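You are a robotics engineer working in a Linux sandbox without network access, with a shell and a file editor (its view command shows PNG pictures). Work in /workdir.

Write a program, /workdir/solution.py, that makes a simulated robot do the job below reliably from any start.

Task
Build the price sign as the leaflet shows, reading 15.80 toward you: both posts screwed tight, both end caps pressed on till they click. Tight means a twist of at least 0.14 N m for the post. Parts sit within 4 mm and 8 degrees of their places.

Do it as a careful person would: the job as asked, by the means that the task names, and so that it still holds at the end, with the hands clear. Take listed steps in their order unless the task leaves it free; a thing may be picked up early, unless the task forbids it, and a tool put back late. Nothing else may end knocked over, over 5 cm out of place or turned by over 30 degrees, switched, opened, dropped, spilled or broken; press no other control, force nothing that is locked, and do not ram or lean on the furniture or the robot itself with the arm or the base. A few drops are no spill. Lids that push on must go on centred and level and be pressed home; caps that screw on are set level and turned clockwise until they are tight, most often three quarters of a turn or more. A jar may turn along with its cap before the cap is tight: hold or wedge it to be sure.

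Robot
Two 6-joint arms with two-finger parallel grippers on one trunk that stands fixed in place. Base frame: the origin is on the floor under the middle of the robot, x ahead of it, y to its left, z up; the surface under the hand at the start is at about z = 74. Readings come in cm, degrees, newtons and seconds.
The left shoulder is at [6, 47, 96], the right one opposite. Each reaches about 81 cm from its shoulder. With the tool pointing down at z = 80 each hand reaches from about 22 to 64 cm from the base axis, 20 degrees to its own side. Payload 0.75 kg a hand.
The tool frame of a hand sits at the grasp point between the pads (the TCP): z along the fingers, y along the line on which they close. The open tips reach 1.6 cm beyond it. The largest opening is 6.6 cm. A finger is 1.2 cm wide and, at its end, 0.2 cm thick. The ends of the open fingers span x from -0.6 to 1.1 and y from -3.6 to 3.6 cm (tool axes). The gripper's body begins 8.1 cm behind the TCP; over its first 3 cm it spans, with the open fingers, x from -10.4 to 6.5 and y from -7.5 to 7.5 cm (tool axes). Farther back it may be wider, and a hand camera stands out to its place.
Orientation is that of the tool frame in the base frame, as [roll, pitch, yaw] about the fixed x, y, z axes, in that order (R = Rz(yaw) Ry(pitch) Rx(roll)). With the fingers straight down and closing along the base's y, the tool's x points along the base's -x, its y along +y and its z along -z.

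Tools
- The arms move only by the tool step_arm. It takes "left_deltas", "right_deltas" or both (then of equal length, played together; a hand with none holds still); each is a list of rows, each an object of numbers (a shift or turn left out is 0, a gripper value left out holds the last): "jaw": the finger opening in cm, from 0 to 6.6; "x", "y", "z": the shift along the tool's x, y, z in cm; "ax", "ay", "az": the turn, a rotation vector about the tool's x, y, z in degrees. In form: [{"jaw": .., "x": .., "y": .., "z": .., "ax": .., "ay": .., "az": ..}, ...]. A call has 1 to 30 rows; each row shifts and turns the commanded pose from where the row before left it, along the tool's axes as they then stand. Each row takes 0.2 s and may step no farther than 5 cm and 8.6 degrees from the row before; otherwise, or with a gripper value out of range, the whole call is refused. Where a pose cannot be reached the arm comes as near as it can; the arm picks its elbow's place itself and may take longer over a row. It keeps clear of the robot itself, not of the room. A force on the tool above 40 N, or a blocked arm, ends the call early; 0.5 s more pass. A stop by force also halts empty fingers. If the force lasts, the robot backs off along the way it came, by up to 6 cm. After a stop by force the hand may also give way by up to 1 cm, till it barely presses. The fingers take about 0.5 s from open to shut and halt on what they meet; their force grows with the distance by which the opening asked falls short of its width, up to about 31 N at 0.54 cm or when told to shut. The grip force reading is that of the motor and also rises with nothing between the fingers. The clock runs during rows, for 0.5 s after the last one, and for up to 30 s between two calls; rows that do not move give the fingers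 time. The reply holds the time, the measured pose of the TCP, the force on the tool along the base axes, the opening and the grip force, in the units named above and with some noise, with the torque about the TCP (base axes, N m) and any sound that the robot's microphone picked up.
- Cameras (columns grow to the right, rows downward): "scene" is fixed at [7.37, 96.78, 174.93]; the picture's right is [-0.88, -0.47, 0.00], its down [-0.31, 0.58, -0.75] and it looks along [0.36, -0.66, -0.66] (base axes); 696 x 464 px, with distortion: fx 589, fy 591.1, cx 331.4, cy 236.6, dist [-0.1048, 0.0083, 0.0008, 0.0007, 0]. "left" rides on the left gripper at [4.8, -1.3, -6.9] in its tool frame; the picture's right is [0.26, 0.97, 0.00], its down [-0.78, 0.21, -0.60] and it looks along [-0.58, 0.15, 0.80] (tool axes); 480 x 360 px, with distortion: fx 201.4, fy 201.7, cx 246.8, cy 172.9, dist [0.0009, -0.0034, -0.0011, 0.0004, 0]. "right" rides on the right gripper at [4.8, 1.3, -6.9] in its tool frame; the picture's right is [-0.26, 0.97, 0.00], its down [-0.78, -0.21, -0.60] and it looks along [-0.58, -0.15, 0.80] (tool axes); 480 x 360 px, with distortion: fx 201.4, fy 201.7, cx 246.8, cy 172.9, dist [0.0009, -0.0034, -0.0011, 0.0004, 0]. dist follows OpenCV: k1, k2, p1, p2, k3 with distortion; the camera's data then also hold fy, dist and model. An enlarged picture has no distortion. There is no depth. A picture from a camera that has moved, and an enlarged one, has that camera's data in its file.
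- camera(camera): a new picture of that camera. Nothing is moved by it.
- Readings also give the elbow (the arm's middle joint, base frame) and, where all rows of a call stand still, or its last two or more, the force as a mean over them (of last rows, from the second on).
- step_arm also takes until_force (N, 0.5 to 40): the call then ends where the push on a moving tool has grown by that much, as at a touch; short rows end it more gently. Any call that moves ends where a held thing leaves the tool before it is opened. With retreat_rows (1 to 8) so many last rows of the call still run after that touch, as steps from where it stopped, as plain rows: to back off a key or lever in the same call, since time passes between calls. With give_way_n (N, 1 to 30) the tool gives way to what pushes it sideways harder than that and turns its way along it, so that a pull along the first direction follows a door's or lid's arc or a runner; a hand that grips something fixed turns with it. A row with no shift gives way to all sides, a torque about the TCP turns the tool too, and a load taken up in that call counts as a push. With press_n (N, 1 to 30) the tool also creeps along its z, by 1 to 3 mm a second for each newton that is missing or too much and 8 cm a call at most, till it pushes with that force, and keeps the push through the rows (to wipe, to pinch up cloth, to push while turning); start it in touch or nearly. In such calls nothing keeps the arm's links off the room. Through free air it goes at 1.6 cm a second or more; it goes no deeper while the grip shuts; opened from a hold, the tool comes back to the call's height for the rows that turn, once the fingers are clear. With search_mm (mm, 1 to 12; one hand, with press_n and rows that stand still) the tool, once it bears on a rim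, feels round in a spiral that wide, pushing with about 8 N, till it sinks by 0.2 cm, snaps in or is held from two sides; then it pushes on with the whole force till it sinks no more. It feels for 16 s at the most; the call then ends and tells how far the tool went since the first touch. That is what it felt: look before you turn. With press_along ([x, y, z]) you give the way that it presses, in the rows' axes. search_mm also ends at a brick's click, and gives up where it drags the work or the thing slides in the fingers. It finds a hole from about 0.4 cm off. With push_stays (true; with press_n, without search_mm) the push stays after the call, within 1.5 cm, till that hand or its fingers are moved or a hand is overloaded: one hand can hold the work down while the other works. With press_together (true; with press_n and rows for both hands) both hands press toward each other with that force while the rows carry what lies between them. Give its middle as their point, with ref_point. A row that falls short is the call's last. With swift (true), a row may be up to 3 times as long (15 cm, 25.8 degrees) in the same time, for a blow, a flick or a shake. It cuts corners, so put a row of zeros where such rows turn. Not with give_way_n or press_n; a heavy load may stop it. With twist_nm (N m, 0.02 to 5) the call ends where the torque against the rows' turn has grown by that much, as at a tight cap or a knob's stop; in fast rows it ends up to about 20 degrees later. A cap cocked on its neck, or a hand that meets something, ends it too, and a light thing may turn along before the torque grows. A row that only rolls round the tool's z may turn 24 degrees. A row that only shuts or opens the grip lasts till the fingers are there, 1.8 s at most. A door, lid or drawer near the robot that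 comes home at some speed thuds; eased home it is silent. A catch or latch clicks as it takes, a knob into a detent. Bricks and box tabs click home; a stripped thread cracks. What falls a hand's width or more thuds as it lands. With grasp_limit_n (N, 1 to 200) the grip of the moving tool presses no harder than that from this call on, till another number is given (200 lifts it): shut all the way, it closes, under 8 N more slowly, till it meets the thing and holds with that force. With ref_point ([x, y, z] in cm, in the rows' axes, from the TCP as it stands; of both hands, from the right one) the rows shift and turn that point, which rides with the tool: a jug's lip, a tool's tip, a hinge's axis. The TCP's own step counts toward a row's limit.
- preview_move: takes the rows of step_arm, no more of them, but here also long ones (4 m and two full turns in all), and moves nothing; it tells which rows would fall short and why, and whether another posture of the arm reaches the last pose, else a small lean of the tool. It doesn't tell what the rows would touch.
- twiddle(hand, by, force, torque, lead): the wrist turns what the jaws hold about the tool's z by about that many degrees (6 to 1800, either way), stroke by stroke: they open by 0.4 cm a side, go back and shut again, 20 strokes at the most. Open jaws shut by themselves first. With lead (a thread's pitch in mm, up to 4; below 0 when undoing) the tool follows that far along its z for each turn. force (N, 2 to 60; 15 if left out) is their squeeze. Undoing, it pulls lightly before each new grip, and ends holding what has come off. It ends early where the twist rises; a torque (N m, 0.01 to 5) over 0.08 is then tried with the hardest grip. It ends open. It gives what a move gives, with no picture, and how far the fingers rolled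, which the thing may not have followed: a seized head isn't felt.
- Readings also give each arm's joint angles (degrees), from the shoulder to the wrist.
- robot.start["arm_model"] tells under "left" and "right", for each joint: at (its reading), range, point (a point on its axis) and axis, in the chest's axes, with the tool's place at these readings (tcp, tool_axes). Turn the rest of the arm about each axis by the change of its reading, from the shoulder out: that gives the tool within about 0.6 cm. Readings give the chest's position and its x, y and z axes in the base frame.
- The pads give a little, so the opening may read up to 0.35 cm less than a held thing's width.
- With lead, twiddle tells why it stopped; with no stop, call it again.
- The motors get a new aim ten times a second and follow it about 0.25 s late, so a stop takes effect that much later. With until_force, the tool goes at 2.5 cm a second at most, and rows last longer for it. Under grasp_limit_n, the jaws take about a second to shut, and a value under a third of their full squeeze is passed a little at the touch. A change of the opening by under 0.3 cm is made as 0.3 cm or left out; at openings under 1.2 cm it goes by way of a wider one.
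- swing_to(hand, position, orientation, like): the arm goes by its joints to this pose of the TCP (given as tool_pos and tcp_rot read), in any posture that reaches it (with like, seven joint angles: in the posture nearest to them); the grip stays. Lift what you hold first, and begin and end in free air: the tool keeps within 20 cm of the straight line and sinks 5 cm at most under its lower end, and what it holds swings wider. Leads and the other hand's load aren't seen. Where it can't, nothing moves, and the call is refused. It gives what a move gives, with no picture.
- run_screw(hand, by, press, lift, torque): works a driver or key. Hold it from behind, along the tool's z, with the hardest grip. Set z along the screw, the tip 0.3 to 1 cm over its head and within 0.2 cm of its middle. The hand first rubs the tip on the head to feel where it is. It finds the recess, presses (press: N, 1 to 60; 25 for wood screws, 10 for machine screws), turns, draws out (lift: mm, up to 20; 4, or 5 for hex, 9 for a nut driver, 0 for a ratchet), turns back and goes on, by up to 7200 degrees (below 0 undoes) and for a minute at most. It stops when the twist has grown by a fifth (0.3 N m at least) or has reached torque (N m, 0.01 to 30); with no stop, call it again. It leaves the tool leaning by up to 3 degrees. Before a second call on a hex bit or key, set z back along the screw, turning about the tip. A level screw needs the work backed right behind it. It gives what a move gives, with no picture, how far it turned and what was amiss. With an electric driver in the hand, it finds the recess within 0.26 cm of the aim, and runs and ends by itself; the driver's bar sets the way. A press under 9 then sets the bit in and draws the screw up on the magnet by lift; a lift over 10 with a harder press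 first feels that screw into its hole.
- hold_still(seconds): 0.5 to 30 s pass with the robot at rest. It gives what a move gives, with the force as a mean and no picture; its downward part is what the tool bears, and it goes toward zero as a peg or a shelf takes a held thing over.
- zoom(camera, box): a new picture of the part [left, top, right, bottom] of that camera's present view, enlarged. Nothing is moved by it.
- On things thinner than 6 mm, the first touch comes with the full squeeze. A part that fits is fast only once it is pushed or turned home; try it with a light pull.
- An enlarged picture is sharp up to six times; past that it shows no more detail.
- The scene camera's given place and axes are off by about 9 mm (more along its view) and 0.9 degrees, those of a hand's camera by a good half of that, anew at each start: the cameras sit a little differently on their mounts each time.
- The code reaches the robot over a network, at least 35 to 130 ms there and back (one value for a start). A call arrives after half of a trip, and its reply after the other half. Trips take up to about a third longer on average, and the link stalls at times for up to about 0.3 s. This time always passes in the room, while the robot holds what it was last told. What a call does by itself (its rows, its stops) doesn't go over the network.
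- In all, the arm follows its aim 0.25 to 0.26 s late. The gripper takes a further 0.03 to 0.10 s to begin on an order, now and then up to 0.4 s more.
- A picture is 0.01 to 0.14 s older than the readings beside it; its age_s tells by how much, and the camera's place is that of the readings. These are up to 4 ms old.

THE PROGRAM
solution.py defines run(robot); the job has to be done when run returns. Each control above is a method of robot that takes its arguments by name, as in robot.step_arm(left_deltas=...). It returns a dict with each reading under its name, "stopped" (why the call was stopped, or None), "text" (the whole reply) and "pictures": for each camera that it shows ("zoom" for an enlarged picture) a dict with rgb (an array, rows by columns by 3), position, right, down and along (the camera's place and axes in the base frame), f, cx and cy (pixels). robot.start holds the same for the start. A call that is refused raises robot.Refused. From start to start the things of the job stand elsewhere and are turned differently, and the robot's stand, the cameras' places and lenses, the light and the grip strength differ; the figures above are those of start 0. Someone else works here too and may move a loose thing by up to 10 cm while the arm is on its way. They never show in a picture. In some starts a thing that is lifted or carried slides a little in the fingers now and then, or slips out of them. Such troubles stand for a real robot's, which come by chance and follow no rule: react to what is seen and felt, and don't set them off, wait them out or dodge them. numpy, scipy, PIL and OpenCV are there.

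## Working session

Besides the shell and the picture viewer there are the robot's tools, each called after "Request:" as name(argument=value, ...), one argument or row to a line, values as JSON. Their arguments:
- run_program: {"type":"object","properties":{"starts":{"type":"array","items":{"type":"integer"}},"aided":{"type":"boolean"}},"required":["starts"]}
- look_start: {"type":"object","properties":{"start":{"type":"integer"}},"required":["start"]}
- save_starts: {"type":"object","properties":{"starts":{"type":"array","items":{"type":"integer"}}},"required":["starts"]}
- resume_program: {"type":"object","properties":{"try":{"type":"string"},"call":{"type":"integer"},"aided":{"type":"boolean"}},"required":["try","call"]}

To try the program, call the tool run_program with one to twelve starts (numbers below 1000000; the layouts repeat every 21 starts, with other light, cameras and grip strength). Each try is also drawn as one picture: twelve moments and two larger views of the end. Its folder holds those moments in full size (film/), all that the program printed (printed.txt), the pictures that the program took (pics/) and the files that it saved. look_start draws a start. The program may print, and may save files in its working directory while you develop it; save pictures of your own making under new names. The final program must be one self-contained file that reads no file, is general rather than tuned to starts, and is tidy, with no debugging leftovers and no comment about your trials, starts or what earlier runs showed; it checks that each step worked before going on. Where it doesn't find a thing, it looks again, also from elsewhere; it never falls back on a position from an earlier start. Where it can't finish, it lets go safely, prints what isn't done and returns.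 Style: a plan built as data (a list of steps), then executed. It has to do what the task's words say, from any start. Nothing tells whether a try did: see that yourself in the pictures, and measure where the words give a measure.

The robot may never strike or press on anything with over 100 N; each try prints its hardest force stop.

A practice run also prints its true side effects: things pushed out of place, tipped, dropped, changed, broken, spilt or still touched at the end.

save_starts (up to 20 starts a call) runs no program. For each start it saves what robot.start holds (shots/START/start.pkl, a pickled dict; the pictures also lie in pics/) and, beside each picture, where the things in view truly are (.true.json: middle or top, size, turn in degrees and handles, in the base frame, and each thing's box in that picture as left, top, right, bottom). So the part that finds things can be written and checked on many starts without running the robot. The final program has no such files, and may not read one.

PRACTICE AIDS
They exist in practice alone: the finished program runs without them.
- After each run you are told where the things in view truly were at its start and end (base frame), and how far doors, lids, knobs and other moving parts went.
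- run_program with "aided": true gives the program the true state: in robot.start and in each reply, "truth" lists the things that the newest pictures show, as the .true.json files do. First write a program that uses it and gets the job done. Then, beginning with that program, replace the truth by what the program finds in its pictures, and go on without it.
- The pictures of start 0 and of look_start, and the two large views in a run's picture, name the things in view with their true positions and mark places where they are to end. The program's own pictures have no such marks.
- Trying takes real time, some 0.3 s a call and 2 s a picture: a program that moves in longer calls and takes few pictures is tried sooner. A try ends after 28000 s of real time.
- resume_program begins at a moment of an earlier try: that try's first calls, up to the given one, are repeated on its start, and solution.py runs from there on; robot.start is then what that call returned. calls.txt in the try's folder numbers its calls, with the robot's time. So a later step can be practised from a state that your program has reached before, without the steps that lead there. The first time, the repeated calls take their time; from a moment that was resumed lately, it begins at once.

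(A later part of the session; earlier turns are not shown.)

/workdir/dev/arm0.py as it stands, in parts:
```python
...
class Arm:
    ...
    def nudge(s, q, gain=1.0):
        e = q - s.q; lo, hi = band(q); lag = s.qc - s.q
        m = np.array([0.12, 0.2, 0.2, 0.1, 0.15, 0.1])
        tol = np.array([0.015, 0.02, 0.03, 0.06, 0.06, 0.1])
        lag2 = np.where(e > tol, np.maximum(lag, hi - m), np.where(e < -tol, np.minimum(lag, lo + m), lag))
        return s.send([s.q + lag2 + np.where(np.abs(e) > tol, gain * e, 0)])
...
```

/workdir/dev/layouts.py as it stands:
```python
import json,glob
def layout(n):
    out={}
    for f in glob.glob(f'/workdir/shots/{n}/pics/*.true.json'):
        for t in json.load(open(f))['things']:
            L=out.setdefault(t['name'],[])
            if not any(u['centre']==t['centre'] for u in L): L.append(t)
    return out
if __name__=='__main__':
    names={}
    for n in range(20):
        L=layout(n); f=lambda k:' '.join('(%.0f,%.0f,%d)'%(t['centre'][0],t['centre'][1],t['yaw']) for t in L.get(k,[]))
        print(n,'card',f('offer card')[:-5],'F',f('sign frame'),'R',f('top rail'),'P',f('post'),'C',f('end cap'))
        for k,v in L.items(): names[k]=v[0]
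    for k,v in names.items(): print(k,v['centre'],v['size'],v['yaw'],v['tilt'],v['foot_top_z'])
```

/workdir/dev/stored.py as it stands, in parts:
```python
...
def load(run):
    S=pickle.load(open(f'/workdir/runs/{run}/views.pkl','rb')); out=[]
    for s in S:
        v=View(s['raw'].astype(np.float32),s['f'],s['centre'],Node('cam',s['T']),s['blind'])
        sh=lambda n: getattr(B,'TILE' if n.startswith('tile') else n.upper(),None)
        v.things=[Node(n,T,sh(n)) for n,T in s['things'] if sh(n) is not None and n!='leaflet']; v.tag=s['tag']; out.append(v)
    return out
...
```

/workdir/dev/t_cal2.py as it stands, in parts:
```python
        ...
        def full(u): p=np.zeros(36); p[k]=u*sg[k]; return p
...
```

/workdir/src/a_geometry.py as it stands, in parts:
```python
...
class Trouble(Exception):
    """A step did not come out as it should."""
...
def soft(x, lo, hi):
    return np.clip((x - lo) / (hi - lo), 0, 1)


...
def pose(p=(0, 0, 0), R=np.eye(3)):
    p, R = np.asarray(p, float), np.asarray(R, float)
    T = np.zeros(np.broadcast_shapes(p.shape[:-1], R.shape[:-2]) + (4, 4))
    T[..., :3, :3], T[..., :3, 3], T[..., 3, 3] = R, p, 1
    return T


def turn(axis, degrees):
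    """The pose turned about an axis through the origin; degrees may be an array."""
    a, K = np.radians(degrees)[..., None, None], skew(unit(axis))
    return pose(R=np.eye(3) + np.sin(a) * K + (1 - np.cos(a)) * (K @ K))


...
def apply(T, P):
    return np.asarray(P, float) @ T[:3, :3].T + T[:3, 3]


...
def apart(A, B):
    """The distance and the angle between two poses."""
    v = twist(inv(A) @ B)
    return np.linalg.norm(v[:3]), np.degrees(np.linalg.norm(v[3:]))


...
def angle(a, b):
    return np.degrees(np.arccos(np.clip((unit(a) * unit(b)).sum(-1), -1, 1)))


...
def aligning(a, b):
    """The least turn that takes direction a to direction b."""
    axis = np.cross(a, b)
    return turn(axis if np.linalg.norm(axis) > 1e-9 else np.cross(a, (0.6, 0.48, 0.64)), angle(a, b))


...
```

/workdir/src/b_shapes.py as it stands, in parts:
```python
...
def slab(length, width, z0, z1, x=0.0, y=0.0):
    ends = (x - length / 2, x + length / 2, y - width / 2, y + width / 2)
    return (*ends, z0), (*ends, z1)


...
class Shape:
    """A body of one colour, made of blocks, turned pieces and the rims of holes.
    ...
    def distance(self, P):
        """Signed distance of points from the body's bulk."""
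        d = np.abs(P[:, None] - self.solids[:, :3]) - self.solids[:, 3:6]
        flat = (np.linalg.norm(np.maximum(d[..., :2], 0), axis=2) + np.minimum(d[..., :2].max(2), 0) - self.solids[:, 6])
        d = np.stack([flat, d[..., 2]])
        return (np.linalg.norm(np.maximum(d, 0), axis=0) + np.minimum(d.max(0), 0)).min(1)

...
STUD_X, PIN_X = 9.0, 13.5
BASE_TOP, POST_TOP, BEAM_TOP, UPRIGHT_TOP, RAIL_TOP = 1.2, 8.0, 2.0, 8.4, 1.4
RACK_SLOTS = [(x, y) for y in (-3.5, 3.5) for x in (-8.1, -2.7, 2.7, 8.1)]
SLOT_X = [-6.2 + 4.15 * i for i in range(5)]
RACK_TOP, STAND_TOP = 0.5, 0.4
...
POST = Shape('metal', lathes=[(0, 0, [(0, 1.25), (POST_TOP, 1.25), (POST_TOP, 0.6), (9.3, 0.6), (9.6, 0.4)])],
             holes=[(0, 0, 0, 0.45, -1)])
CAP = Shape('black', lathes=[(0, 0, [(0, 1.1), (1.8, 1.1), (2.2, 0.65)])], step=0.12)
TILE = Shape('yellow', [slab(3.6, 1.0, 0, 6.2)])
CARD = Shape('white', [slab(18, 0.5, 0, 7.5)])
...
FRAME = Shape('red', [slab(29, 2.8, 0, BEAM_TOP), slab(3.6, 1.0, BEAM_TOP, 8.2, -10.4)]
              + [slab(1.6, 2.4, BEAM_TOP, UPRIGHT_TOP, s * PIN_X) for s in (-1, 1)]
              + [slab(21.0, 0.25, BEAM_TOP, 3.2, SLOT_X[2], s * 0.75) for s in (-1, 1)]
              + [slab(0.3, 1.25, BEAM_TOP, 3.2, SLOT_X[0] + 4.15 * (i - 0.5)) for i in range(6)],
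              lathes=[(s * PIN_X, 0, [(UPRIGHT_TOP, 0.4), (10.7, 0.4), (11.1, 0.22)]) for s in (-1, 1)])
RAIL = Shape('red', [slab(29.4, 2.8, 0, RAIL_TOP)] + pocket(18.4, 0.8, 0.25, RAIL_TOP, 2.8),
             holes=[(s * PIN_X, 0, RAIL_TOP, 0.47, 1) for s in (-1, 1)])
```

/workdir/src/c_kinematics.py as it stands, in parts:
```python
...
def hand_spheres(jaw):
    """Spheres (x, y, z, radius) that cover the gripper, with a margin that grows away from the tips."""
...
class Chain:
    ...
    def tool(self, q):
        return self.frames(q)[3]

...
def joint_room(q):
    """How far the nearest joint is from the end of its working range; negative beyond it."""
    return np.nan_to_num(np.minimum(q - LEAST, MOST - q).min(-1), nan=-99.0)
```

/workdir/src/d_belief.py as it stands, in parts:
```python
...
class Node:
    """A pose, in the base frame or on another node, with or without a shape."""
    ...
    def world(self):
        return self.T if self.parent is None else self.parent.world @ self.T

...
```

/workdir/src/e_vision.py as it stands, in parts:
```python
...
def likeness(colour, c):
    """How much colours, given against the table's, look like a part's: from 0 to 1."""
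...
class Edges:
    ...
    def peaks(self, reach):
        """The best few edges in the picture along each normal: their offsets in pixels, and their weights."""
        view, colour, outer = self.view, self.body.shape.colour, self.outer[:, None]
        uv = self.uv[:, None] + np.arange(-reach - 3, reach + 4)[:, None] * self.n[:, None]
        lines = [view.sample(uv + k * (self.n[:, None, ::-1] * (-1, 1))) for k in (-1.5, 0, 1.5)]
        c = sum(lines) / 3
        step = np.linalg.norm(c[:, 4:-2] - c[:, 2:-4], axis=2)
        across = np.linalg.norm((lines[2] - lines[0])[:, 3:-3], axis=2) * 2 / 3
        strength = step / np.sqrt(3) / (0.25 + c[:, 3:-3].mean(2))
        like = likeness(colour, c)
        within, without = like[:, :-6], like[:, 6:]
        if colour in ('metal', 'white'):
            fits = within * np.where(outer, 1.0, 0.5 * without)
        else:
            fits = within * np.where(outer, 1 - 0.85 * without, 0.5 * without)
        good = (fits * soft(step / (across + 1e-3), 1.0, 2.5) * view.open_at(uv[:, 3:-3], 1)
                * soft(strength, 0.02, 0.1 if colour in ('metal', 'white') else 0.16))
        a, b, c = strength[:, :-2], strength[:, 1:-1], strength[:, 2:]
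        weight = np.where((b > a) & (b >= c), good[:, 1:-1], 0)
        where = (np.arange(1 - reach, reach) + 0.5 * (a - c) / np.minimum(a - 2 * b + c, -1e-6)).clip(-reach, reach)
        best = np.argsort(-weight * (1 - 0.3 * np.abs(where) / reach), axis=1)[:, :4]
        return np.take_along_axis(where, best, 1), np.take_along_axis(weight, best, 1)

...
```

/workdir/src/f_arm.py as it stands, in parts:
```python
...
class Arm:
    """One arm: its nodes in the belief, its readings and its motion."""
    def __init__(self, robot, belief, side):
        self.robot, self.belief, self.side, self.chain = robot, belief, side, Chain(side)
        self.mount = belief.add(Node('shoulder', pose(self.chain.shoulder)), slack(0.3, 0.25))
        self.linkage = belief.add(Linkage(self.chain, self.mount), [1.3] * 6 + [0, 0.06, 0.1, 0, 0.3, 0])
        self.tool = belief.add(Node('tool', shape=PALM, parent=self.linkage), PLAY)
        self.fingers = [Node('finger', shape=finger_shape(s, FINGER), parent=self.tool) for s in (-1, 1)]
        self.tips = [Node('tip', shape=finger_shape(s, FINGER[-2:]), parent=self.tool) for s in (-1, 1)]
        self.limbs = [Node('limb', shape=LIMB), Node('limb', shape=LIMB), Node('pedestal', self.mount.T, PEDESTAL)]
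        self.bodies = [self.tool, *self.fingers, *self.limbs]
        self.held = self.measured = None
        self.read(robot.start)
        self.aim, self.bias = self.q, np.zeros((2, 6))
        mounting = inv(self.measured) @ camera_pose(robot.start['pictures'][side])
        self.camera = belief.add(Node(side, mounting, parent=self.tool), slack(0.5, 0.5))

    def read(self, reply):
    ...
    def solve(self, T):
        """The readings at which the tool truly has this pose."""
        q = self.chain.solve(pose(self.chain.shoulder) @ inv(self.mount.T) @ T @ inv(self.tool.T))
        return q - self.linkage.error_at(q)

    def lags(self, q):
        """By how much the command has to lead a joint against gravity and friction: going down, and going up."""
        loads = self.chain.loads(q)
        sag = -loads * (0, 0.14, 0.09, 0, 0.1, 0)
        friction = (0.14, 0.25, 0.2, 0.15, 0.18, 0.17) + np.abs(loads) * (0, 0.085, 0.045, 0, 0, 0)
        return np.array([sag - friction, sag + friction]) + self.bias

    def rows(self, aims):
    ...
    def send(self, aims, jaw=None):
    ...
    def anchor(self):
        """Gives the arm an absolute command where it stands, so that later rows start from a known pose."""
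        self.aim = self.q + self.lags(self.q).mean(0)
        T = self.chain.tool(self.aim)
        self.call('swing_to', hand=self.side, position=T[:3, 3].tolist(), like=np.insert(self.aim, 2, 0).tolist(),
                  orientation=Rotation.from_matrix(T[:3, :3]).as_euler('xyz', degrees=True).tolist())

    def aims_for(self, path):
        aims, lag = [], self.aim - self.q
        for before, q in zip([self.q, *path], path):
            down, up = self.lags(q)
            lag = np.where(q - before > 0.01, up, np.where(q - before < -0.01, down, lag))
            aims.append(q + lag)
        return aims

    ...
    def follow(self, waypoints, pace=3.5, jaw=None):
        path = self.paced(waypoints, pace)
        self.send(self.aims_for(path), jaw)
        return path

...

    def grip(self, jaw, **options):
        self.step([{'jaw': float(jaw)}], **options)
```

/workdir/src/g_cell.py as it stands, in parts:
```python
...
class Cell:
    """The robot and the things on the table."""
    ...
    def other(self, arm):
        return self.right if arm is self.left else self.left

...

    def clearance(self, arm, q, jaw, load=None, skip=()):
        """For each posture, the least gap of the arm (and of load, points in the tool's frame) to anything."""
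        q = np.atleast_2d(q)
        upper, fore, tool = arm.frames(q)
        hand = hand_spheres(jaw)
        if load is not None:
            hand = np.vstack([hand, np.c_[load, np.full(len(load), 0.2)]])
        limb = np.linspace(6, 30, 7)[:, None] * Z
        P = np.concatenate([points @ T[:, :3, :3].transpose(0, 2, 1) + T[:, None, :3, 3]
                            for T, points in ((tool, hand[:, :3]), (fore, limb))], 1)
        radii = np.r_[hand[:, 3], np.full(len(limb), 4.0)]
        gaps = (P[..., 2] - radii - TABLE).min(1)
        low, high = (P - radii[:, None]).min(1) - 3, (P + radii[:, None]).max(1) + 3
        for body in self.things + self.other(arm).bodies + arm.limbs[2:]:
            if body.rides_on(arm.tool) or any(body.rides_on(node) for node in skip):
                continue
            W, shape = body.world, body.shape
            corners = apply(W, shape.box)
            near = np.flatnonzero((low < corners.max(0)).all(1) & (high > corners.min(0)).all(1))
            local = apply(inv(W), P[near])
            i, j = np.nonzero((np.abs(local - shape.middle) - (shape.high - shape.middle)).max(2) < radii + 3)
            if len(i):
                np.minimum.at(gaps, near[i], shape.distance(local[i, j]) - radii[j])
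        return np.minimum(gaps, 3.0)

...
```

```bash
cd /workdir
cd src; python3 - <<'E'
s=open('b_shapes.py').read()
a=s.index('FRAME = '); b=s.index('RAIL = ')
s=s[:a]+"""FRAME = Shape('red', [slab(29, 2.8, 0, BEAM_TOP), slab(3.6, 1.0, BEAM_TOP, 8.2, -10.45)]
              + [slab(1.6, 2.4, BEAM_TOP, UPRIGHT_TOP, s * PIN_X) for s in (-1, 1)]
              + [slab(21.0, 0.22, BEAM_TOP, POCKET_TOP, SLOT_X[2], s * 0.74) for s in (-1, 1)]
              + [slab(0.36, 1.26, BEAM_TOP, POCKET_TOP, x + 2.09) for x in SLOT_X[:4]]
              + [slab(0.18, 1.26, BEAM_TOP, POCKET_TOP, SLOT_X[2] + s * 10.41) for s in (-1, 1)],
              lathes=[(s * PIN_X, 0, [(UPRIGHT_TOP, 0.4), (10.7, 0.4), (11.1, 0.22)]) for s in (-1, 1)])
"""+s[b:]
s=s.replace("SLOT_X = [-6.2 + 4.15 * i for i in range(5)]","SLOT_X = [-6.22 + 4.18 * i for i in range(5)]")
s=s.replace("BASE_TOP, POST_TOP, BEAM_TOP, UPRIGHT_TOP, RAIL_TOP = 1.2, 8.0, 2.0, 8.4, 1.4","BASE_TOP, POST_TOP, BEAM_TOP, POCKET_TOP, UPRIGHT_TOP, RAIL_TOP = 1.2, 8.0, 2.0, 4.0, 8.4, 1.4")
s+="""LEAFLET = Shape('white', [((-21, 21, 0, 0.4, 0), (-21, 21, 15.1, 15.5, 26.3))], step=0.5,
                bulk=[slab(42, 19 - y, 0, (y + 1.5) * 1.74, y=(19 + y) / 2) for y in np.arange(0, 15, 1.5)])
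"""
open('b_shapes.py','w').write(s)
s=open('f_arm.py').read()
s=s.replace("""        sag = -loads * (0, 0.14, 0.09, 0, 0.1, 0)
        friction = (0.14, 0.25, 0.2, 0.15, 0.18, 0.17) + np.abs(loads) * (0, 0.085, 0.045, 0, 0, 0)
        return np.array([sag - friction, sag + friction]) + self.bias
""","""        sag = -(loads + (0, 3.5, 0, 0, 0, 0)) * (0, 0.11, 0.09, 0, 0.1, 0)
        friction = (0.14, 0.19, 0.2, 0.13, 0.18, 0.15) + np.abs(loads) * (0, 0.105, 0.055, 0, 0, 0)
        return np.array([sag - friction, sag + friction])
""")
s=s.replace("self.aim, self.bias = self.q, np.zeros((2, 6))","self.aim = self.q")
s=s.replace("""        self.send(self.aims_for(path), jaw)
""","""        aims = self.aims_for(path)
        self.send(aims + aims[-1:], jaw)
""")
s=s.replace("""    def grip(self""","""    def nudge(self, T):
        \"\"\"One correction toward a nearby pose, with the friction of joints that turn back partly taken up.\"\"\"
        miss, lag = self.solve(T) - self.q, self.aim - self.q
        if not np.abs(miss).max() < 15:
            raise Trouble(f'the {self.side} arm cannot reach that pose')
        down, up = self.lags(self.q)
        give, dead = 0.15 * (up - down), np.array([0.025, 0.05, 0.04, 0.08, 0.08, 0.12])
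        lag = np.where(miss > dead, np.maximum(lag, up - give), np.where(miss < -dead, np.minimum(lag, down + give), lag))
        self.send([self.q + lag + miss])

    def settle(self, T, within=0.07, height=0.15, tries=6):
        for _ in range(tries):
            miss = T[:3, 3] - self.tool.at
            if np.hypot(*miss[:2]) < within and abs(miss[2]) < height and apart(T, self.tool.world)[1] < 6 * within:
                break
            self.nudge(T)

    def grip(self""")
open('f_arm.py','w').write(s)
s=open('e_vision.py').read()
s=s.replace("""        like = likeness(colour, c)
        within, without = like[:, :-6], like[:, 6:]
        if colour in ('metal', 'white'):
            fits = within * np.where(outer, 1.0, 0.5 * without)
        else:
""","""        like = likeness(colour if colour in ('red', 'yellow') else 'plain', c)
        within, without = like[:, :-6], like[:, 6:]
        if colour in ('metal', 'white'):
            fits = within * np.where(outer, 1.0, 0.5 * without)
        elif colour in ('black', 'grey'):
            darker = soft(c[:, 6:].max(2) / (c[:, :-6].max(2) + 0.01), 0.95, 1.3)
            fits = within * np.where(outer, darker, 0.4 * without * (1 - soft(c[:, 6:].max(2), 0.65, 0.85)))
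        else:
""")
open('e_vision.py','w').write(s)
E
cat > h_grasps.py <<'E'
from g_cell import *
# ---------------------------------------------------------------- ways to hold the parts

BACK_OFF, GAP = 4.0, 1.6
Move = namedtuple('Move', 'arm grasp goal')


class Kind:
    """A kind of part: its shape, the ways to hold it and the ways it can rest on the table.

    Each hold is (closing axis, width, points to pinch, how far the tips reach past them, cost); the tool may
    come at the point from any direction across the closing axis. Grasps that a symmetry of the part turns
    into each other form a family.
    """

    def __init__(self, shape, holds, centre, symmetry=1, ups=(Z,)):
        self.shape, self.symmetries = shape, turn(Z, np.arange(symmetry) * 360 / symmetry)
        tools, rows = [], []
        for closing, width, points, depth, cost in holds:
            spheres = hand_spheres(width + GAP)
            for point, sign, swing in itertools.product(points, (-1, 1), np.arange(0, 360, 7.5)):
                along = apply(turn(closing, swing), -X if closing[2] else -Z)
                T = pose(point + depth * along, np.c_[np.cross(sign * closing, along), sign * closing, along]) @ pose(-TIP)
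                if (shape.distance(apply(T, spheres[:, :3])) - spheres[:, 3]).min() > 0:
                    rows += [(width, cost, len(tools) // symmetry, *np.subtract(point, centre))] * symmetry
                    tools += list(self.symmetries @ T)
        self.tools, rows = np.array(tools), np.array(rows)
        self.widths, self.costs, self.family = rows[:, 0], rows[:, 1], rows[:, 2].astype(int)
        self.levers = np.cross(self.tools[:, :3, 1], (np.resize(self.symmetries, self.tools.shape)[:, :3, :3] @ rows[:, 3:, None])[..., 0])
        self.rests = []
        for up in ups:
            R = aligning(up, Z)
            points = apply(R, np.vstack(shape.hulls))
            self.rests.append(pose(np.r_[-apply(R, shape.middle)[:2], -points[:, 2].min()]) @ R)

    def best_of_family(self, costs):
        return costs.reshape(*costs.shape[:-1], -1, len(self.symmetries)).min(-1)


def along_x(xs, z):
    return [np.array([x, 0, z]) for x in xs]


KINDS = {
    'post': Kind(POST, [(Y, 2.5, [z * Z for z in (1.6, 3.0, 4.2, 5.4, 6.8)], 0.65, 0)], 4.1 * Z, 24, (Z, X)),
    'cap': Kind(CAP, [(Y, 2.2, [1.1 * Z], 0.55, 0)], 1.1 * Z, 24, (Z, X, -Z)),
    'tile': Kind(TILE, [(Y, 1.0, along_x((-0.7, 0, 0.7), 5.0), 0.8, 0), (X, 3.6, [z * Z for z in (1.5, 3.1, 4.7)], 0.1, 1)],
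                 3.1 * Z, 1, (Z, Y, -Y, X, -X, -Z)),
    'frame': Kind(FRAME, [(Y, 1.7, along_x((-4.5, -2.5, -0.6, 1.5, 3.5), 3.1), 0.6, 0), (Y, 2.8, along_x((-2.5, -0.6, 1.5), 1.1), 0.55, 0.5)],
                  (-0.6, 0, 2.4), 1, (Z, Y, -Y)),
    'rail': Kind(RAIL, [(Y, 2.8, along_x((0, 2, 4, 6), 0.9), 0.4, 0)], 0.9 * Z, 2, (Z, Y)),
    'card': Kind(CARD, [(Y, 0.5, along_x((-3, 0, 3, 5.5, 7.5), 6.0), 0.8, 0)], 3.75 * Z),
}


def stations(T, rise):
    """The tool's poses at a grasp, backed off from it, and lifted from it."""
    return np.stack([T, T @ pose(-BACK_OFF * Z), pose(rise * Z) @ T])


def grasp_costs(arm, kind, T, rise, among=None):
    """What each grasp of a part at T (which may be an array) costs an arm; infinite where it is out of reach."""
    chosen = np.arange(len(kind.tools)) if among is None else np.flatnonzero(among)
    tools = T[..., None, :, :] @ kind.tools[chosen]
    lean = angle(tools[..., :3, 2], -Z)
    costs = np.full(lean.shape, np.inf)
    upright = lean < 80
    room = joint_room(arm.solve(stations(tools[upright], rise))).min(0)
    lever = np.abs(T[..., 2, :3] @ kind.levers[chosen].T)
    costs[upright] = np.where(room > 0, 3 / (room.clip(0) + 1.5), np.inf)
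    out = np.full(T.shape[:-2] + (len(kind.tools),), np.inf)
    out[..., chosen] = costs + (lean / 40) ** 2 + (lever / 3) ** 2 + kind.costs[chosen]
    return out


def crowding(cell, arm, part, T, rise, costs):
    """Grasp costs with the nearness of other things added; infinite where the arm would touch one."""
    kind, costs = part.kind, costs.copy()
    for width in np.unique(kind.widths):
        for k in range(3):
            chosen = np.flatnonzero(np.isfinite(costs) & (kind.widths == width))
            if len(chosen):
                gaps = cell.clearance(arm, arm.solve(stations(T @ kind.tools[chosen], rise)[k]), width + GAP, skip=[part], tips=0.6)
                costs[chosen] += np.where(gaps > 0, 0.25 / (gaps.clip(0) + 0.15), np.inf)
    return costs
E
python3 - <<'E'
import time; t=time.time()
from h_grasps import *
print(time.time()-t)
for k,v in KINDS.items(): print(k,len(v.tools))
E
```

```text
0.9572930335998535
post 11136
cap 2304
tile 576
frame 232
rail 382
card 252
```

```bash
cd /workdir/src; python3 - <<'E'
s=open('g_cell.py').read()
s=s.replace("""load=None, skip=()):
        \"\"\"For each posture, the least gap of the arm (and of load, points in the tool's frame) to anything.\"\"\"""","""load=None, skip=(), tips=1.0):
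        \"\"\"For each posture, the least gap of the arm (and of load, points in the tool's frame) to anything.

        The gaps of the fingers' ends, which have to come close, count tips times.
        \"\"\"""")
s=s.replace("""        gaps = (P[..., 2] - radii - TABLE).min(1)
""","""        weights = np.where(radii < 0.3, tips, 1.0)
        gaps = ((P[..., 2] - radii - TABLE) * weights).min(1)
""")
s=s.replace("shape.distance(local[i, j]) - radii[j])","(shape.distance(local[i, j]) - radii[j]) * weights[j])")
open('g_cell.py','w').write(s)
s=open('h_grasps.py').read()
s=s.replace("skip=[part], tips=0.6","skip=[part, *cell.other(arm).bodies], tips=4.0")
open('h_grasps.py','w').write(s)
E
cat > ../dev/fake.py <<'E'
from exp import *
from h_grasps import *
class Fake:
    def __init__(s,n): s.start=pickle.load(open(f'/workdir/shots/{n}/start.pkl','rb')); s.n=0
E
cd ../dev; python3 - <<'E'
from fake import *
c=Cell(Fake(0))
def show(x,y,yaw=-90):
    c.things=[]
    def add(name,kind,shape,T,parent=None):
        n=Node(name,T,shape,parent); n.kind=KINDS.get(kind); c.things.append(n); return n
    def cost(part,rise,arms,ok=None):
        o=[]
        for arm in arms:
            k=grasp_costs(arm,part.kind,part.world,rise,ok); k=crowding(c,arm,part,part.world,rise,k); g=k.argmin()
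            T=part.world@part.kind.tools[g]
            o.append('%s%.1f/%d'%(arm.side[0],k[g],angle(T[:3,2],-Z)) if np.isfinite(k[g]) else arm.side[0]+'-')
        return part.name+':'+','.join(o)
    base=add('base',None,BASE,pose((x,y,74))@turn(Z,yaw)); out=[]
    for s,arm in zip((-1,1),c.arms):
        p=add('post','post',POST,pose((s*9,0,1.2)),base); out.append(cost(p,5,[arm],KINDS['post'].tools[:,2,2]<-0.999))
    f=add('frame','frame',FRAME,pose((0,0,9.2)),base); out.append(cost(f,4,c.arms))
    for i in range(5):
        t=add('t','tile',TILE,pose((SLOT_X[i],0,2)),f)
        if i in (2,4): out.append(cost(t,4,[c.left],KINDS['tile'].widths<2))
    r=add('rail','rail',RAIL,pose((0,0,8.4)),f); out.append(cost(r,4.5,[c.right]))
    for s,arm in zip((-1,1),c.arms):
        p=add('cap','cap',CAP,pose((s*13.5,0,1.4)),r); out.append(cost(p,3.5,[arm]))
    k=add('card','card',CARD,pose((0,0,1.4)),r); out.append(cost(k,3.5,[c.right]))
    print(x,y,' '.join(out))
for x in (34,38,42,45):
    for y in (0,3,6): show(x,y)
E
```

```text
34 0 post:l0.3/0 post:r0.3/0 frame:l0.4/0,r0.4/0 t:l0.4/7 t:l0.9/22 rail:r0.4/7 cap:l0.3/0 cap:r0.3/0 card:r0.4/7
34 3 post:l0.3/0 post:r0.3/0 frame:l0.3/0,r0.4/7 t:l0.4/0 t:l0.6/15 rail:r0.4/7 cap:l0.3/0 cap:r0.3/0 card:r0.5/15
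34 6 post:l0.3/0 post:r0.3/0 frame:l0.3/0,r0.5/15 t:l0.4/0 t:l0.5/7 rail:r0.5/15 cap:l0.3/0 cap:r0.3/0 card:r0.7/22
38 0 post:l0.3/0 post:r0.3/0 frame:l0.4/0,r0.4/7 t:l0.5/7 t:l1.1/30 rail:r0.4/7 cap:l0.3/0 cap:r0.3/0 card:r0.5/15
38 3 post:l0.3/0 post:r0.3/0 frame:l0.3/0,r0.5/7 t:l0.4/7 t:l0.8/22 rail:r0.5/15 cap:l0.3/0 cap:r0.3/0 card:r0.7/22
38 6 post:l0.3/0 post:r0.4/0 frame:l0.3/0,r0.7/15 t:l0.4/0 t:l0.6/15 rail:r0.7/22 cap:l0.3/0 cap:r0.3/0 card:r0.9/30
42 0 post:l0.3/0 post:r0.3/0 frame:l0.4/7,r0.5/7 t:l0.7/15 t:l1.8/37 rail:r0.5/15 cap:l0.3/0 cap:r0.3/0 card:r0.7/22
42 3 post:l0.3/0 post:r0.4/0 frame:l0.4/0,r0.6/15 t:l0.5/7 t:l1.1/30 rail:r0.7/22 cap:l0.3/0 cap:r0.3/0 card:r0.9/30
42 6 post:l0.3/0 post:r0.4/0 frame:l0.3/0,r0.8/22 t:l0.4/7 t:l0.8/22 rail:r1.0/30 cap:l0.3/0 cap:r0.4/0 card:r1.3/37
45 0 post:l0.4/0 post:r0.4/0 frame:l0.5/15,r0.6/15 t:l0.8/22 t:l- rail:r0.7/22 cap:l0.3/0 cap:r0.3/0 card:r0.9/30
45 3 post:l0.3/0 post:r0.4/0 frame:l0.4/7,r0.8/22 t:l0.6/15 t:l1.8/37 rail:r1.0/30 cap:l0.3/0 cap:r0.4/0 card:r1.2/37
45 6 post:l0.3/0 post:r0.5/0 frame:l0.4/0,r1.0/30 t:l0.5/7 t:l1.1/30 rail:r1.4/30 cap:l0.3/0 cap:r0.4/7 card:r1.6/45
```

```bash
cd /workdir && wc -l src/*.py dev/*.py && cat src/a_geometry.py src/b_shapes.py
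```

```text
   104 src/a_geometry.py
   168 src/b_shapes.py
    90 src/c_kinematics.py
   127 src/d_belief.py
   222 src/e_vision.py
   162 src/f_arm.py
   127 src/g_cell.py
    85 src/h_grasps.py
    72 dev/arm0.py
    51 dev/dbg.py
    24 dev/draw.py
    54 dev/exp.py
     4 dev/fake.py
    67 dev/kin.py
    15 dev/layouts.py
    22 dev/models.py
    12 dev/mont.py
    24 dev/stored.py
    47 dev/t_cal.py
    29 dev/t_cal2.py
     7 dev/t_f.py
    20 dev/t_fk.py
    15 dev/t_fric.py
    18 dev/t_g.py
    35 dev/t_geo.py
    30 dev/t_lag.py
    19 dev/t_lag2.py
   336 dev/vis.py
  1986 total
"""Builds the price sign: posts, frame, price tiles, top rail, end caps and offer card.

Every part has a model that is fitted to the edges in the cameras' pictures. One Kalman filter holds the
poses of the parts together with the errors of the arms and cameras, so each picture also calibrates the
robot. Lengths are in cm, angles in degrees unless a comment says otherwise.
"""
import itertools
from collections import namedtuple

import cv2
import numpy as np
from scipy.spatial.transform import Rotation

TABLE = 74.0
X, Y, Z = np.eye(3)


class Trouble(Exception):
    """A step did not come out as it should."""


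# ---------------------------------------------------------------- geometry

def unit(v):
    v = np.asarray(v, float)
    return v / (np.linalg.norm(v, axis=-1, keepdims=True) + 1e-12)


def soft(x, lo, hi):
    return np.clip((x - lo) / (hi - lo), 0, 1)


def skew(v):
    return np.array([[0.0, -v[2], v[1]], [v[2], 0.0, -v[0]], [-v[1], v[0], 0.0]])


def pose(p=(0, 0, 0), R=np.eye(3)):
    p, R = np.asarray(p, float), np.asarray(R, float)
    T = np.zeros(np.broadcast_shapes(p.shape[:-1], R.shape[:-2]) + (4, 4))
    T[..., :3, :3], T[..., :3, 3], T[..., 3, 3] = R, p, 1
    return T


def turn(axis, degrees):
    """The pose turned about an axis through the origin; degrees may be an array."""
    a, K = np.radians(degrees)[..., None, None], skew(unit(axis))
    return pose(R=np.eye(3) + np.sin(a) * K + (1 - np.cos(a)) * (K @ K))


def inv(T):
    R = np.swapaxes(T[..., :3, :3], -1, -2)
    return pose(-(R @ T[..., :3, 3:])[..., 0], R)


def apply(T, P):
    return np.asarray(P, float) @ T[:3, :3].T + T[:3, 3]


def twist(T):
    """A pose as a shift and a rotation vector in radians."""
    return np.r_[T[:3, 3], Rotation.from_matrix(T[:3, :3]).as_rotvec()]


def untwist(v):
    return pose(v[:3], Rotation.from_rotvec(v[3:]).as_matrix())


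def adjoint(T):
    R = T[:3, :3]
    return np.block([[R, skew(T[:3, 3]) @ R], [np.zeros((3, 3)), R]])


def apart(A, B):
    """The distance and the angle between two poses."""
    v = twist(inv(A) @ B)
    return np.linalg.norm(v[:3]), np.degrees(np.linalg.norm(v[3:]))


def between(A, B, shares):
    v = twist(inv(A) @ B)
    return np.array([A @ untwist(v * s) for s in shares])


def angle(a, b):
    return np.degrees(np.arccos(np.clip((unit(a) * unit(b)).sum(-1), -1, 1)))


def heading(T):
    return np.degrees(np.arctan2(T[..., 1, 0], T[..., 0, 0]))


def aligning(a, b):
    """The least turn that takes direction a to direction b."""
    axis = np.cross(a, b)
    return turn(axis if np.linalg.norm(axis) > 1e-9 else np.cross(a, (0.6, 0.48, 0.64)), angle(a, b))


def about(point, T):
    return pose(point) @ T @ pose(-np.asarray(point, float))


def slack(cm=0, degrees=0):
    """How far a pose may be off, along and about its own axes."""
    return np.r_[np.broadcast_to(cm, 3), np.radians(np.broadcast_to(degrees, 3))].astype(float)
from a_geometry import *
# ---------------------------------------------------------------- shapes

def slab(length, width, z0, z1, x=0.0, y=0.0):
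    ends = (x - length / 2, x + length / 2, y - width / 2, y + width / 2)
    return (*ends, z0), (*ends, z1)


def pocket(length, width, wall, z0, z1, x=0.0, y=0.0):
    return ([slab(length + 2 * wall, wall, z0, z1, x, y + s * (width + wall) / 2) for s in (-1, 1)]
            + [slab(wall, width, z0, z1, x + s * (length + wall) / 2, y) for s in (-1, 1)])


class Shape:
    """A body of one colour, made of blocks, turned pieces and the rims of holes.

    A block lies between two level rectangles (x0, x1, y0, y1, z), a turned piece is (x, y, [(z, radius), ...])
    and a hole is (x, y, z, radius, +1 or -1 for the side it opens to). Bulk, if given, is a coarser list of
    blocks for collision checks.
    """

    def __init__(self, colour, blocks=(), lathes=(), holes=(), bulk=None, step=0.2):
        self.colour, self.lathes = colour, lathes
        self.rods = np.array([(x, y, z0, z1, (r0 + r1) / 2) for x, y, outline in lathes
                              for (z0, r0), (z1, r1) in zip(outline, outline[1:]) if z1 > z0]).reshape(-1, 5)
        corners = [self.corners(block) for block in blocks]
        self.planes = np.array([self.faces(c) for c in corners]).reshape(-1, 6, 4)
        rings = [[self.ring(x, y, z, r, 20) for z, r in outline] for x, y, outline in lathes]
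        self.hulls = [c.reshape(8, 3) for c in corners] + [np.vstack(pair) for r in rings for pair in zip(r, r[1:])]
        points = np.vstack(self.hulls)
        self.low, self.high = points.min(0), points.max(0)
        self.middle = (self.low + self.high) / 2
        self.box = np.array(list(itertools.product(*zip(self.low, self.high))))
        solid = [self.corners(block).reshape(8, 3) for block in bulk or blocks]
        self.solids = np.array([np.r_[(c.min(0) + c.max(0)) / 2, np.ptp(c, axis=0) / 2, 0] for c in solid]
                               + [(x, y, (z0 + z1) / 2, 0, 0, (z1 - z0) / 2, r) for x, y, z0, z1, r in self.rods])
        self.edges = self.trace(corners, holes, step)
        skin = np.vstack([self.edges[:, :3]] + [self.ring(x, y, z, r, 12) for x, y, z0, z1, r in self.rods
                                                for z in np.arange(z0 + 1, z1, 1.0)])
        self.skin = skin[np.unique(np.round(skin / 0.9), axis=0, return_index=True)[1]]

    @staticmethod
    def corners(block):
        return np.array([[[(r[i], r[2 + j], r[4]) for r in block] for j in (0, 1)] for i in (0, 1)], float)

    @staticmethod
    def ring(x, y, z, r, count):
        a = np.linspace(0, 2 * np.pi, count, endpoint=False)
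        return np.c_[x + r * np.cos(a), y + r * np.sin(a), np.full(count, z)]

    @staticmethod
    def faces(c):
        planes = []
        for axis, side in itertools.product(range(3), (0, 1)):
            f = c.take(side, axis)
            n = unit(np.cross(f[1, 1] - f[0, 0], f[1, 0] - f[0, 1]))
            n *= np.sign(n @ (f.mean((0, 1)) - c.mean((0, 1, 2))))
            planes.append(np.r_[n, n @ f[0, 0]])
        return planes

    def trace(self, corners, holes, step):
        """Points on the edges: place, tangent, the normals of the two faces, and whether the edge is a crease."""
        straight, curved = [], []
        for c, planes in zip(corners, self.planes):
            for k, si, sj in itertools.product(range(3), (0, 1), (0, 1)):
                i, j = [a for a in range(3) if a != k]
                a, b = np.moveaxis(c, k, 2)[si, sj]
                n = max(2, int(np.linalg.norm(b - a) / step))
                rest = np.r_[unit(b - a), planes[2 * i + si, :3], planes[2 * j + sj, :3]]
                straight += [np.r_[a + (b - a) * (m + 0.5) / n, rest] for m in range(n)]
        for x, y, outline in self.lathes:
            closed = [(outline[0][0], 0), *outline, (outline[-1][0], 0)]
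            for (z0, r0), (z, r), (z1, r1) in zip(closed, closed[1:], closed[2:]):
                for u in self.ring(0, 0, 0, 1, max(16, int(r * 9 / step))):
                    curved.append(np.r_[(x, y, z) + r * u, np.cross(Z, u),
                                        unit(u * (z - z0) - Z * (r - r0)), unit(u * (z1 - z) - Z * (r1 - r))])
        E = np.array(straight + curved)
        around = [self.inside(E[:, :3] + 0.02 * (a * E[:, 6:9] + b * E[:, 9:])) for a, b in ((1, -1), (-1, 1), (1, 1))]
        filled = np.sum(around, axis=0)
        real = (filled == 2) | np.where(np.arange(len(E)) < len(straight), filled == 0, ~around[2])
        rims = [np.r_[(x, y, z) + r * u, np.cross(Z, u), s * Z, s * Z, 2]
                for x, y, z, r, s in holes for u in self.ring(0, 0, 0, 1, 24)]
        return np.vstack([np.c_[E, filled == 2][real]] + rims)

    def inside(self, P):
        hit = (np.einsum('pi,bfi->pbf', P, self.planes[..., :3]) < self.planes[..., 3]).all(2).any(1)
        for x, y, z0, z1, r in self.rods:
            hit |= (np.hypot(P[:, 0] - x, P[:, 1] - y) < r) & (P[:, 2] > z0) & (P[:, 2] < z1)
        return hit

    def distance(self, P):
        """Signed distance of points from the body's bulk."""
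        d = np.abs(P[:, None] - self.solids[:, :3]) - self.solids[:, 3:6]
        flat = (np.linalg.norm(np.maximum(d[..., :2], 0), axis=2) + np.minimum(d[..., :2].max(2), 0) - self.solids[:, 6])
        d = np.stack([flat, d[..., 2]])
        return (np.linalg.norm(np.maximum(d, 0), axis=0) + np.minimum(d.max(0), 0)).min(1)

    def first_hit(self, c, D, shrink=0.0):
        """For rays c + t D: the least t at which they meet the body."""
        D = np.where(np.abs(D) < 1e-9, 1e-9, D)
        a, b = (self.low - c) / D, (self.high - c) / D
        near = np.minimum(a, b).max(1) < np.maximum(a, b).min(1)
        out, D = np.full(len(D), np.inf), D[near]
        if not len(D):
            return out
        normals = self.planes[..., :3].reshape(-1, 3)
        rate = (D @ normals.T + 1e-12).reshape(len(D), -1, 6)
        t = (self.planes[..., 3] - shrink - self.planes[..., :3] @ c) / rate
        spans = [(np.where(rate < 0, t, -np.inf).max(2), np.where(rate > 0, t, np.inf).min(2))]
        for x, y, z0, z1, r in self.rods:
            o = c[:2] - (x, y)
            A, B = (D[:, :2] ** 2).sum(1), D[:, :2] @ o
            s = np.sqrt(np.maximum(B * B - A * (o @ o - (r - 2 * shrink) ** 2), 0))
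            a, b = (z0 + shrink - c[2]) / D[:, 2], (z1 - shrink - c[2]) / D[:, 2]
            spans.append((np.maximum((-B - s) / A, np.minimum(a, b))[:, None],
                          np.minimum((-B + s) / A, np.maximum(a, b))[:, None]))
        enter, leave = (np.hstack(ends) for ends in zip(*spans))
        out[near] = np.where((enter < leave) & (enter > 0), enter, np.inf).min(1)
        return out

    def seen_from(self, c):
        """The edge points that face a camera at c: place, tangent, outward direction, whether on the outline."""
        E = self.edges
        to = unit(c - E[:, :3])
        f1, f2 = (to * E[:, 6:9]).sum(1), (to * E[:, 9:12]).sum(1)
        outline = (np.minimum(f1, f2) < 0) & (E[:, 12] == 0)
        out = [np.c_[E[:, :6], E[:, 6:9] + E[:, 9:12], outline][(np.maximum(f1, f2) > 0.05) | (E[:, 12] == 1)]]
        for x, y, profile in self.lathes:
            far, bearing = np.hypot(c[0] - x, c[1] - y) + 1e-6, np.arctan2(c[1] - y, c[0] - x)
            for (z0, r0), (z1, r1) in zip(profile, profile[1:]):
                k = (r0 + (r1 - r0) / (z1 - z0) * (c[2] - z0)) / far if z1 - z0 > 0.15 else 1
                for a in (bearing + np.arccos(k), bearing - np.arccos(k)) if abs(k) < 1 else ():
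                    u = np.array([np.cos(a), np.sin(a), 0])
                    p0, p1 = (x, y, z0) + r0 * u, (x, y, z1) + r1 * u
                    n = max(2, int((z1 - z0) / 0.12))
                    places = p0 + (np.arange(n)[:, None] + 0.5) / n * (p1 - p0)
                    out.append(np.c_[places, np.tile(np.r_[unit(p1 - p0), u, 1], (n, 1))])
        return np.vstack(out)


# A part's own axes: x along the reading direction, z up, the origin in the middle of its underside.
STUD_X, PIN_X = 9.0, 13.5
BASE_TOP, POST_TOP, BEAM_TOP, POCKET_TOP, UPRIGHT_TOP, RAIL_TOP = 1.2, 8.0, 2.0, 4.0, 8.4, 1.4
RACK_SLOTS = [(x, y) for y in (-3.5, 3.5) for x in (-8.1, -2.7, 2.7, 8.1)]
SLOT_X = [-6.22 + 4.18 * i for i in range(5)]
RACK_TOP, STAND_TOP = 0.5, 0.4

BASE = Shape('black', [slab(27, 10, 0, BASE_TOP)])
STUD = Shape('metal', lathes=[(0, 0, [(0, 0.4), (1.15, 0.4), (1.3, 0.28)])], step=0.1)
POST = Shape('metal', lathes=[(0, 0, [(0, 1.25), (POST_TOP, 1.25), (POST_TOP, 0.6), (9.3, 0.6), (9.6, 0.4)])],
             holes=[(0, 0, 0, 0.45, -1)])
CAP = Shape('black', lathes=[(0, 0, [(0, 1.1), (1.8, 1.1), (2.2, 0.65)])], step=0.12)
TILE = Shape('yellow', [slab(3.6, 1.0, 0, 6.2)])
CARD = Shape('white', [slab(18, 0.5, 0, 7.5)])
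STAND = Shape('grey', [slab(15, 3.6, 0, STAND_TOP)] + [slab(11, 0.6, STAND_TOP, 2.0, y=s * 0.65) for s in (-1, 1)])
RACK = Shape('grey', [slab(23.2, 10.8, 0, RACK_TOP)]
             + [b for x, y in RACK_SLOTS for b in pocket(3.8, 1.2, 0.25, RACK_TOP, 1.7, x, y)],
             bulk=[slab(23.2, 10.8, 0, RACK_TOP)] + [slab(20.6, 1.7, 0, 1.7, y=y) for y in (-3.5, 3.5)], step=0.3)
FRAME = Shape('red', [slab(29, 2.8, 0, BEAM_TOP), slab(3.6, 1.0, BEAM_TOP, 8.2, -10.45)]
              + [slab(1.6, 2.4, BEAM_TOP, UPRIGHT_TOP, s * PIN_X) for s in (-1, 1)]
              + [slab(21.0, 0.22, BEAM_TOP, POCKET_TOP, SLOT_X[2], s * 0.74) for s in (-1, 1)]
              + [slab(0.36, 1.26, BEAM_TOP, POCKET_TOP, x + 2.09) for x in SLOT_X[:4]]
              + [slab(0.18, 1.26, BEAM_TOP, POCKET_TOP, SLOT_X[2] + s * 10.41) for s in (-1, 1)],
              lathes=[(s * PIN_X, 0, [(UPRIGHT_TOP, 0.4), (10.7, 0.4), (11.1, 0.22)]) for s in (-1, 1)])
RAIL = Shape('red', [slab(29.4, 2.8, 0, RAIL_TOP)] + pocket(18.4, 0.8, 0.25, RAIL_TOP, 2.8),
             holes=[(s * PIN_X, 0, RAIL_TOP, 0.47, 1) for s in (-1, 1)])
LEAFLET = Shape('white', [((-21, 21, 0, 0.4, 0), (-21, 21, 15.1, 15.5, 26.3))], step=0.5,
                bulk=[slab(42, 19 - y, 0, (y + 1.5) * 1.74, y=(19 + y) / 2) for y in np.arange(0, 15, 1.5)])
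```

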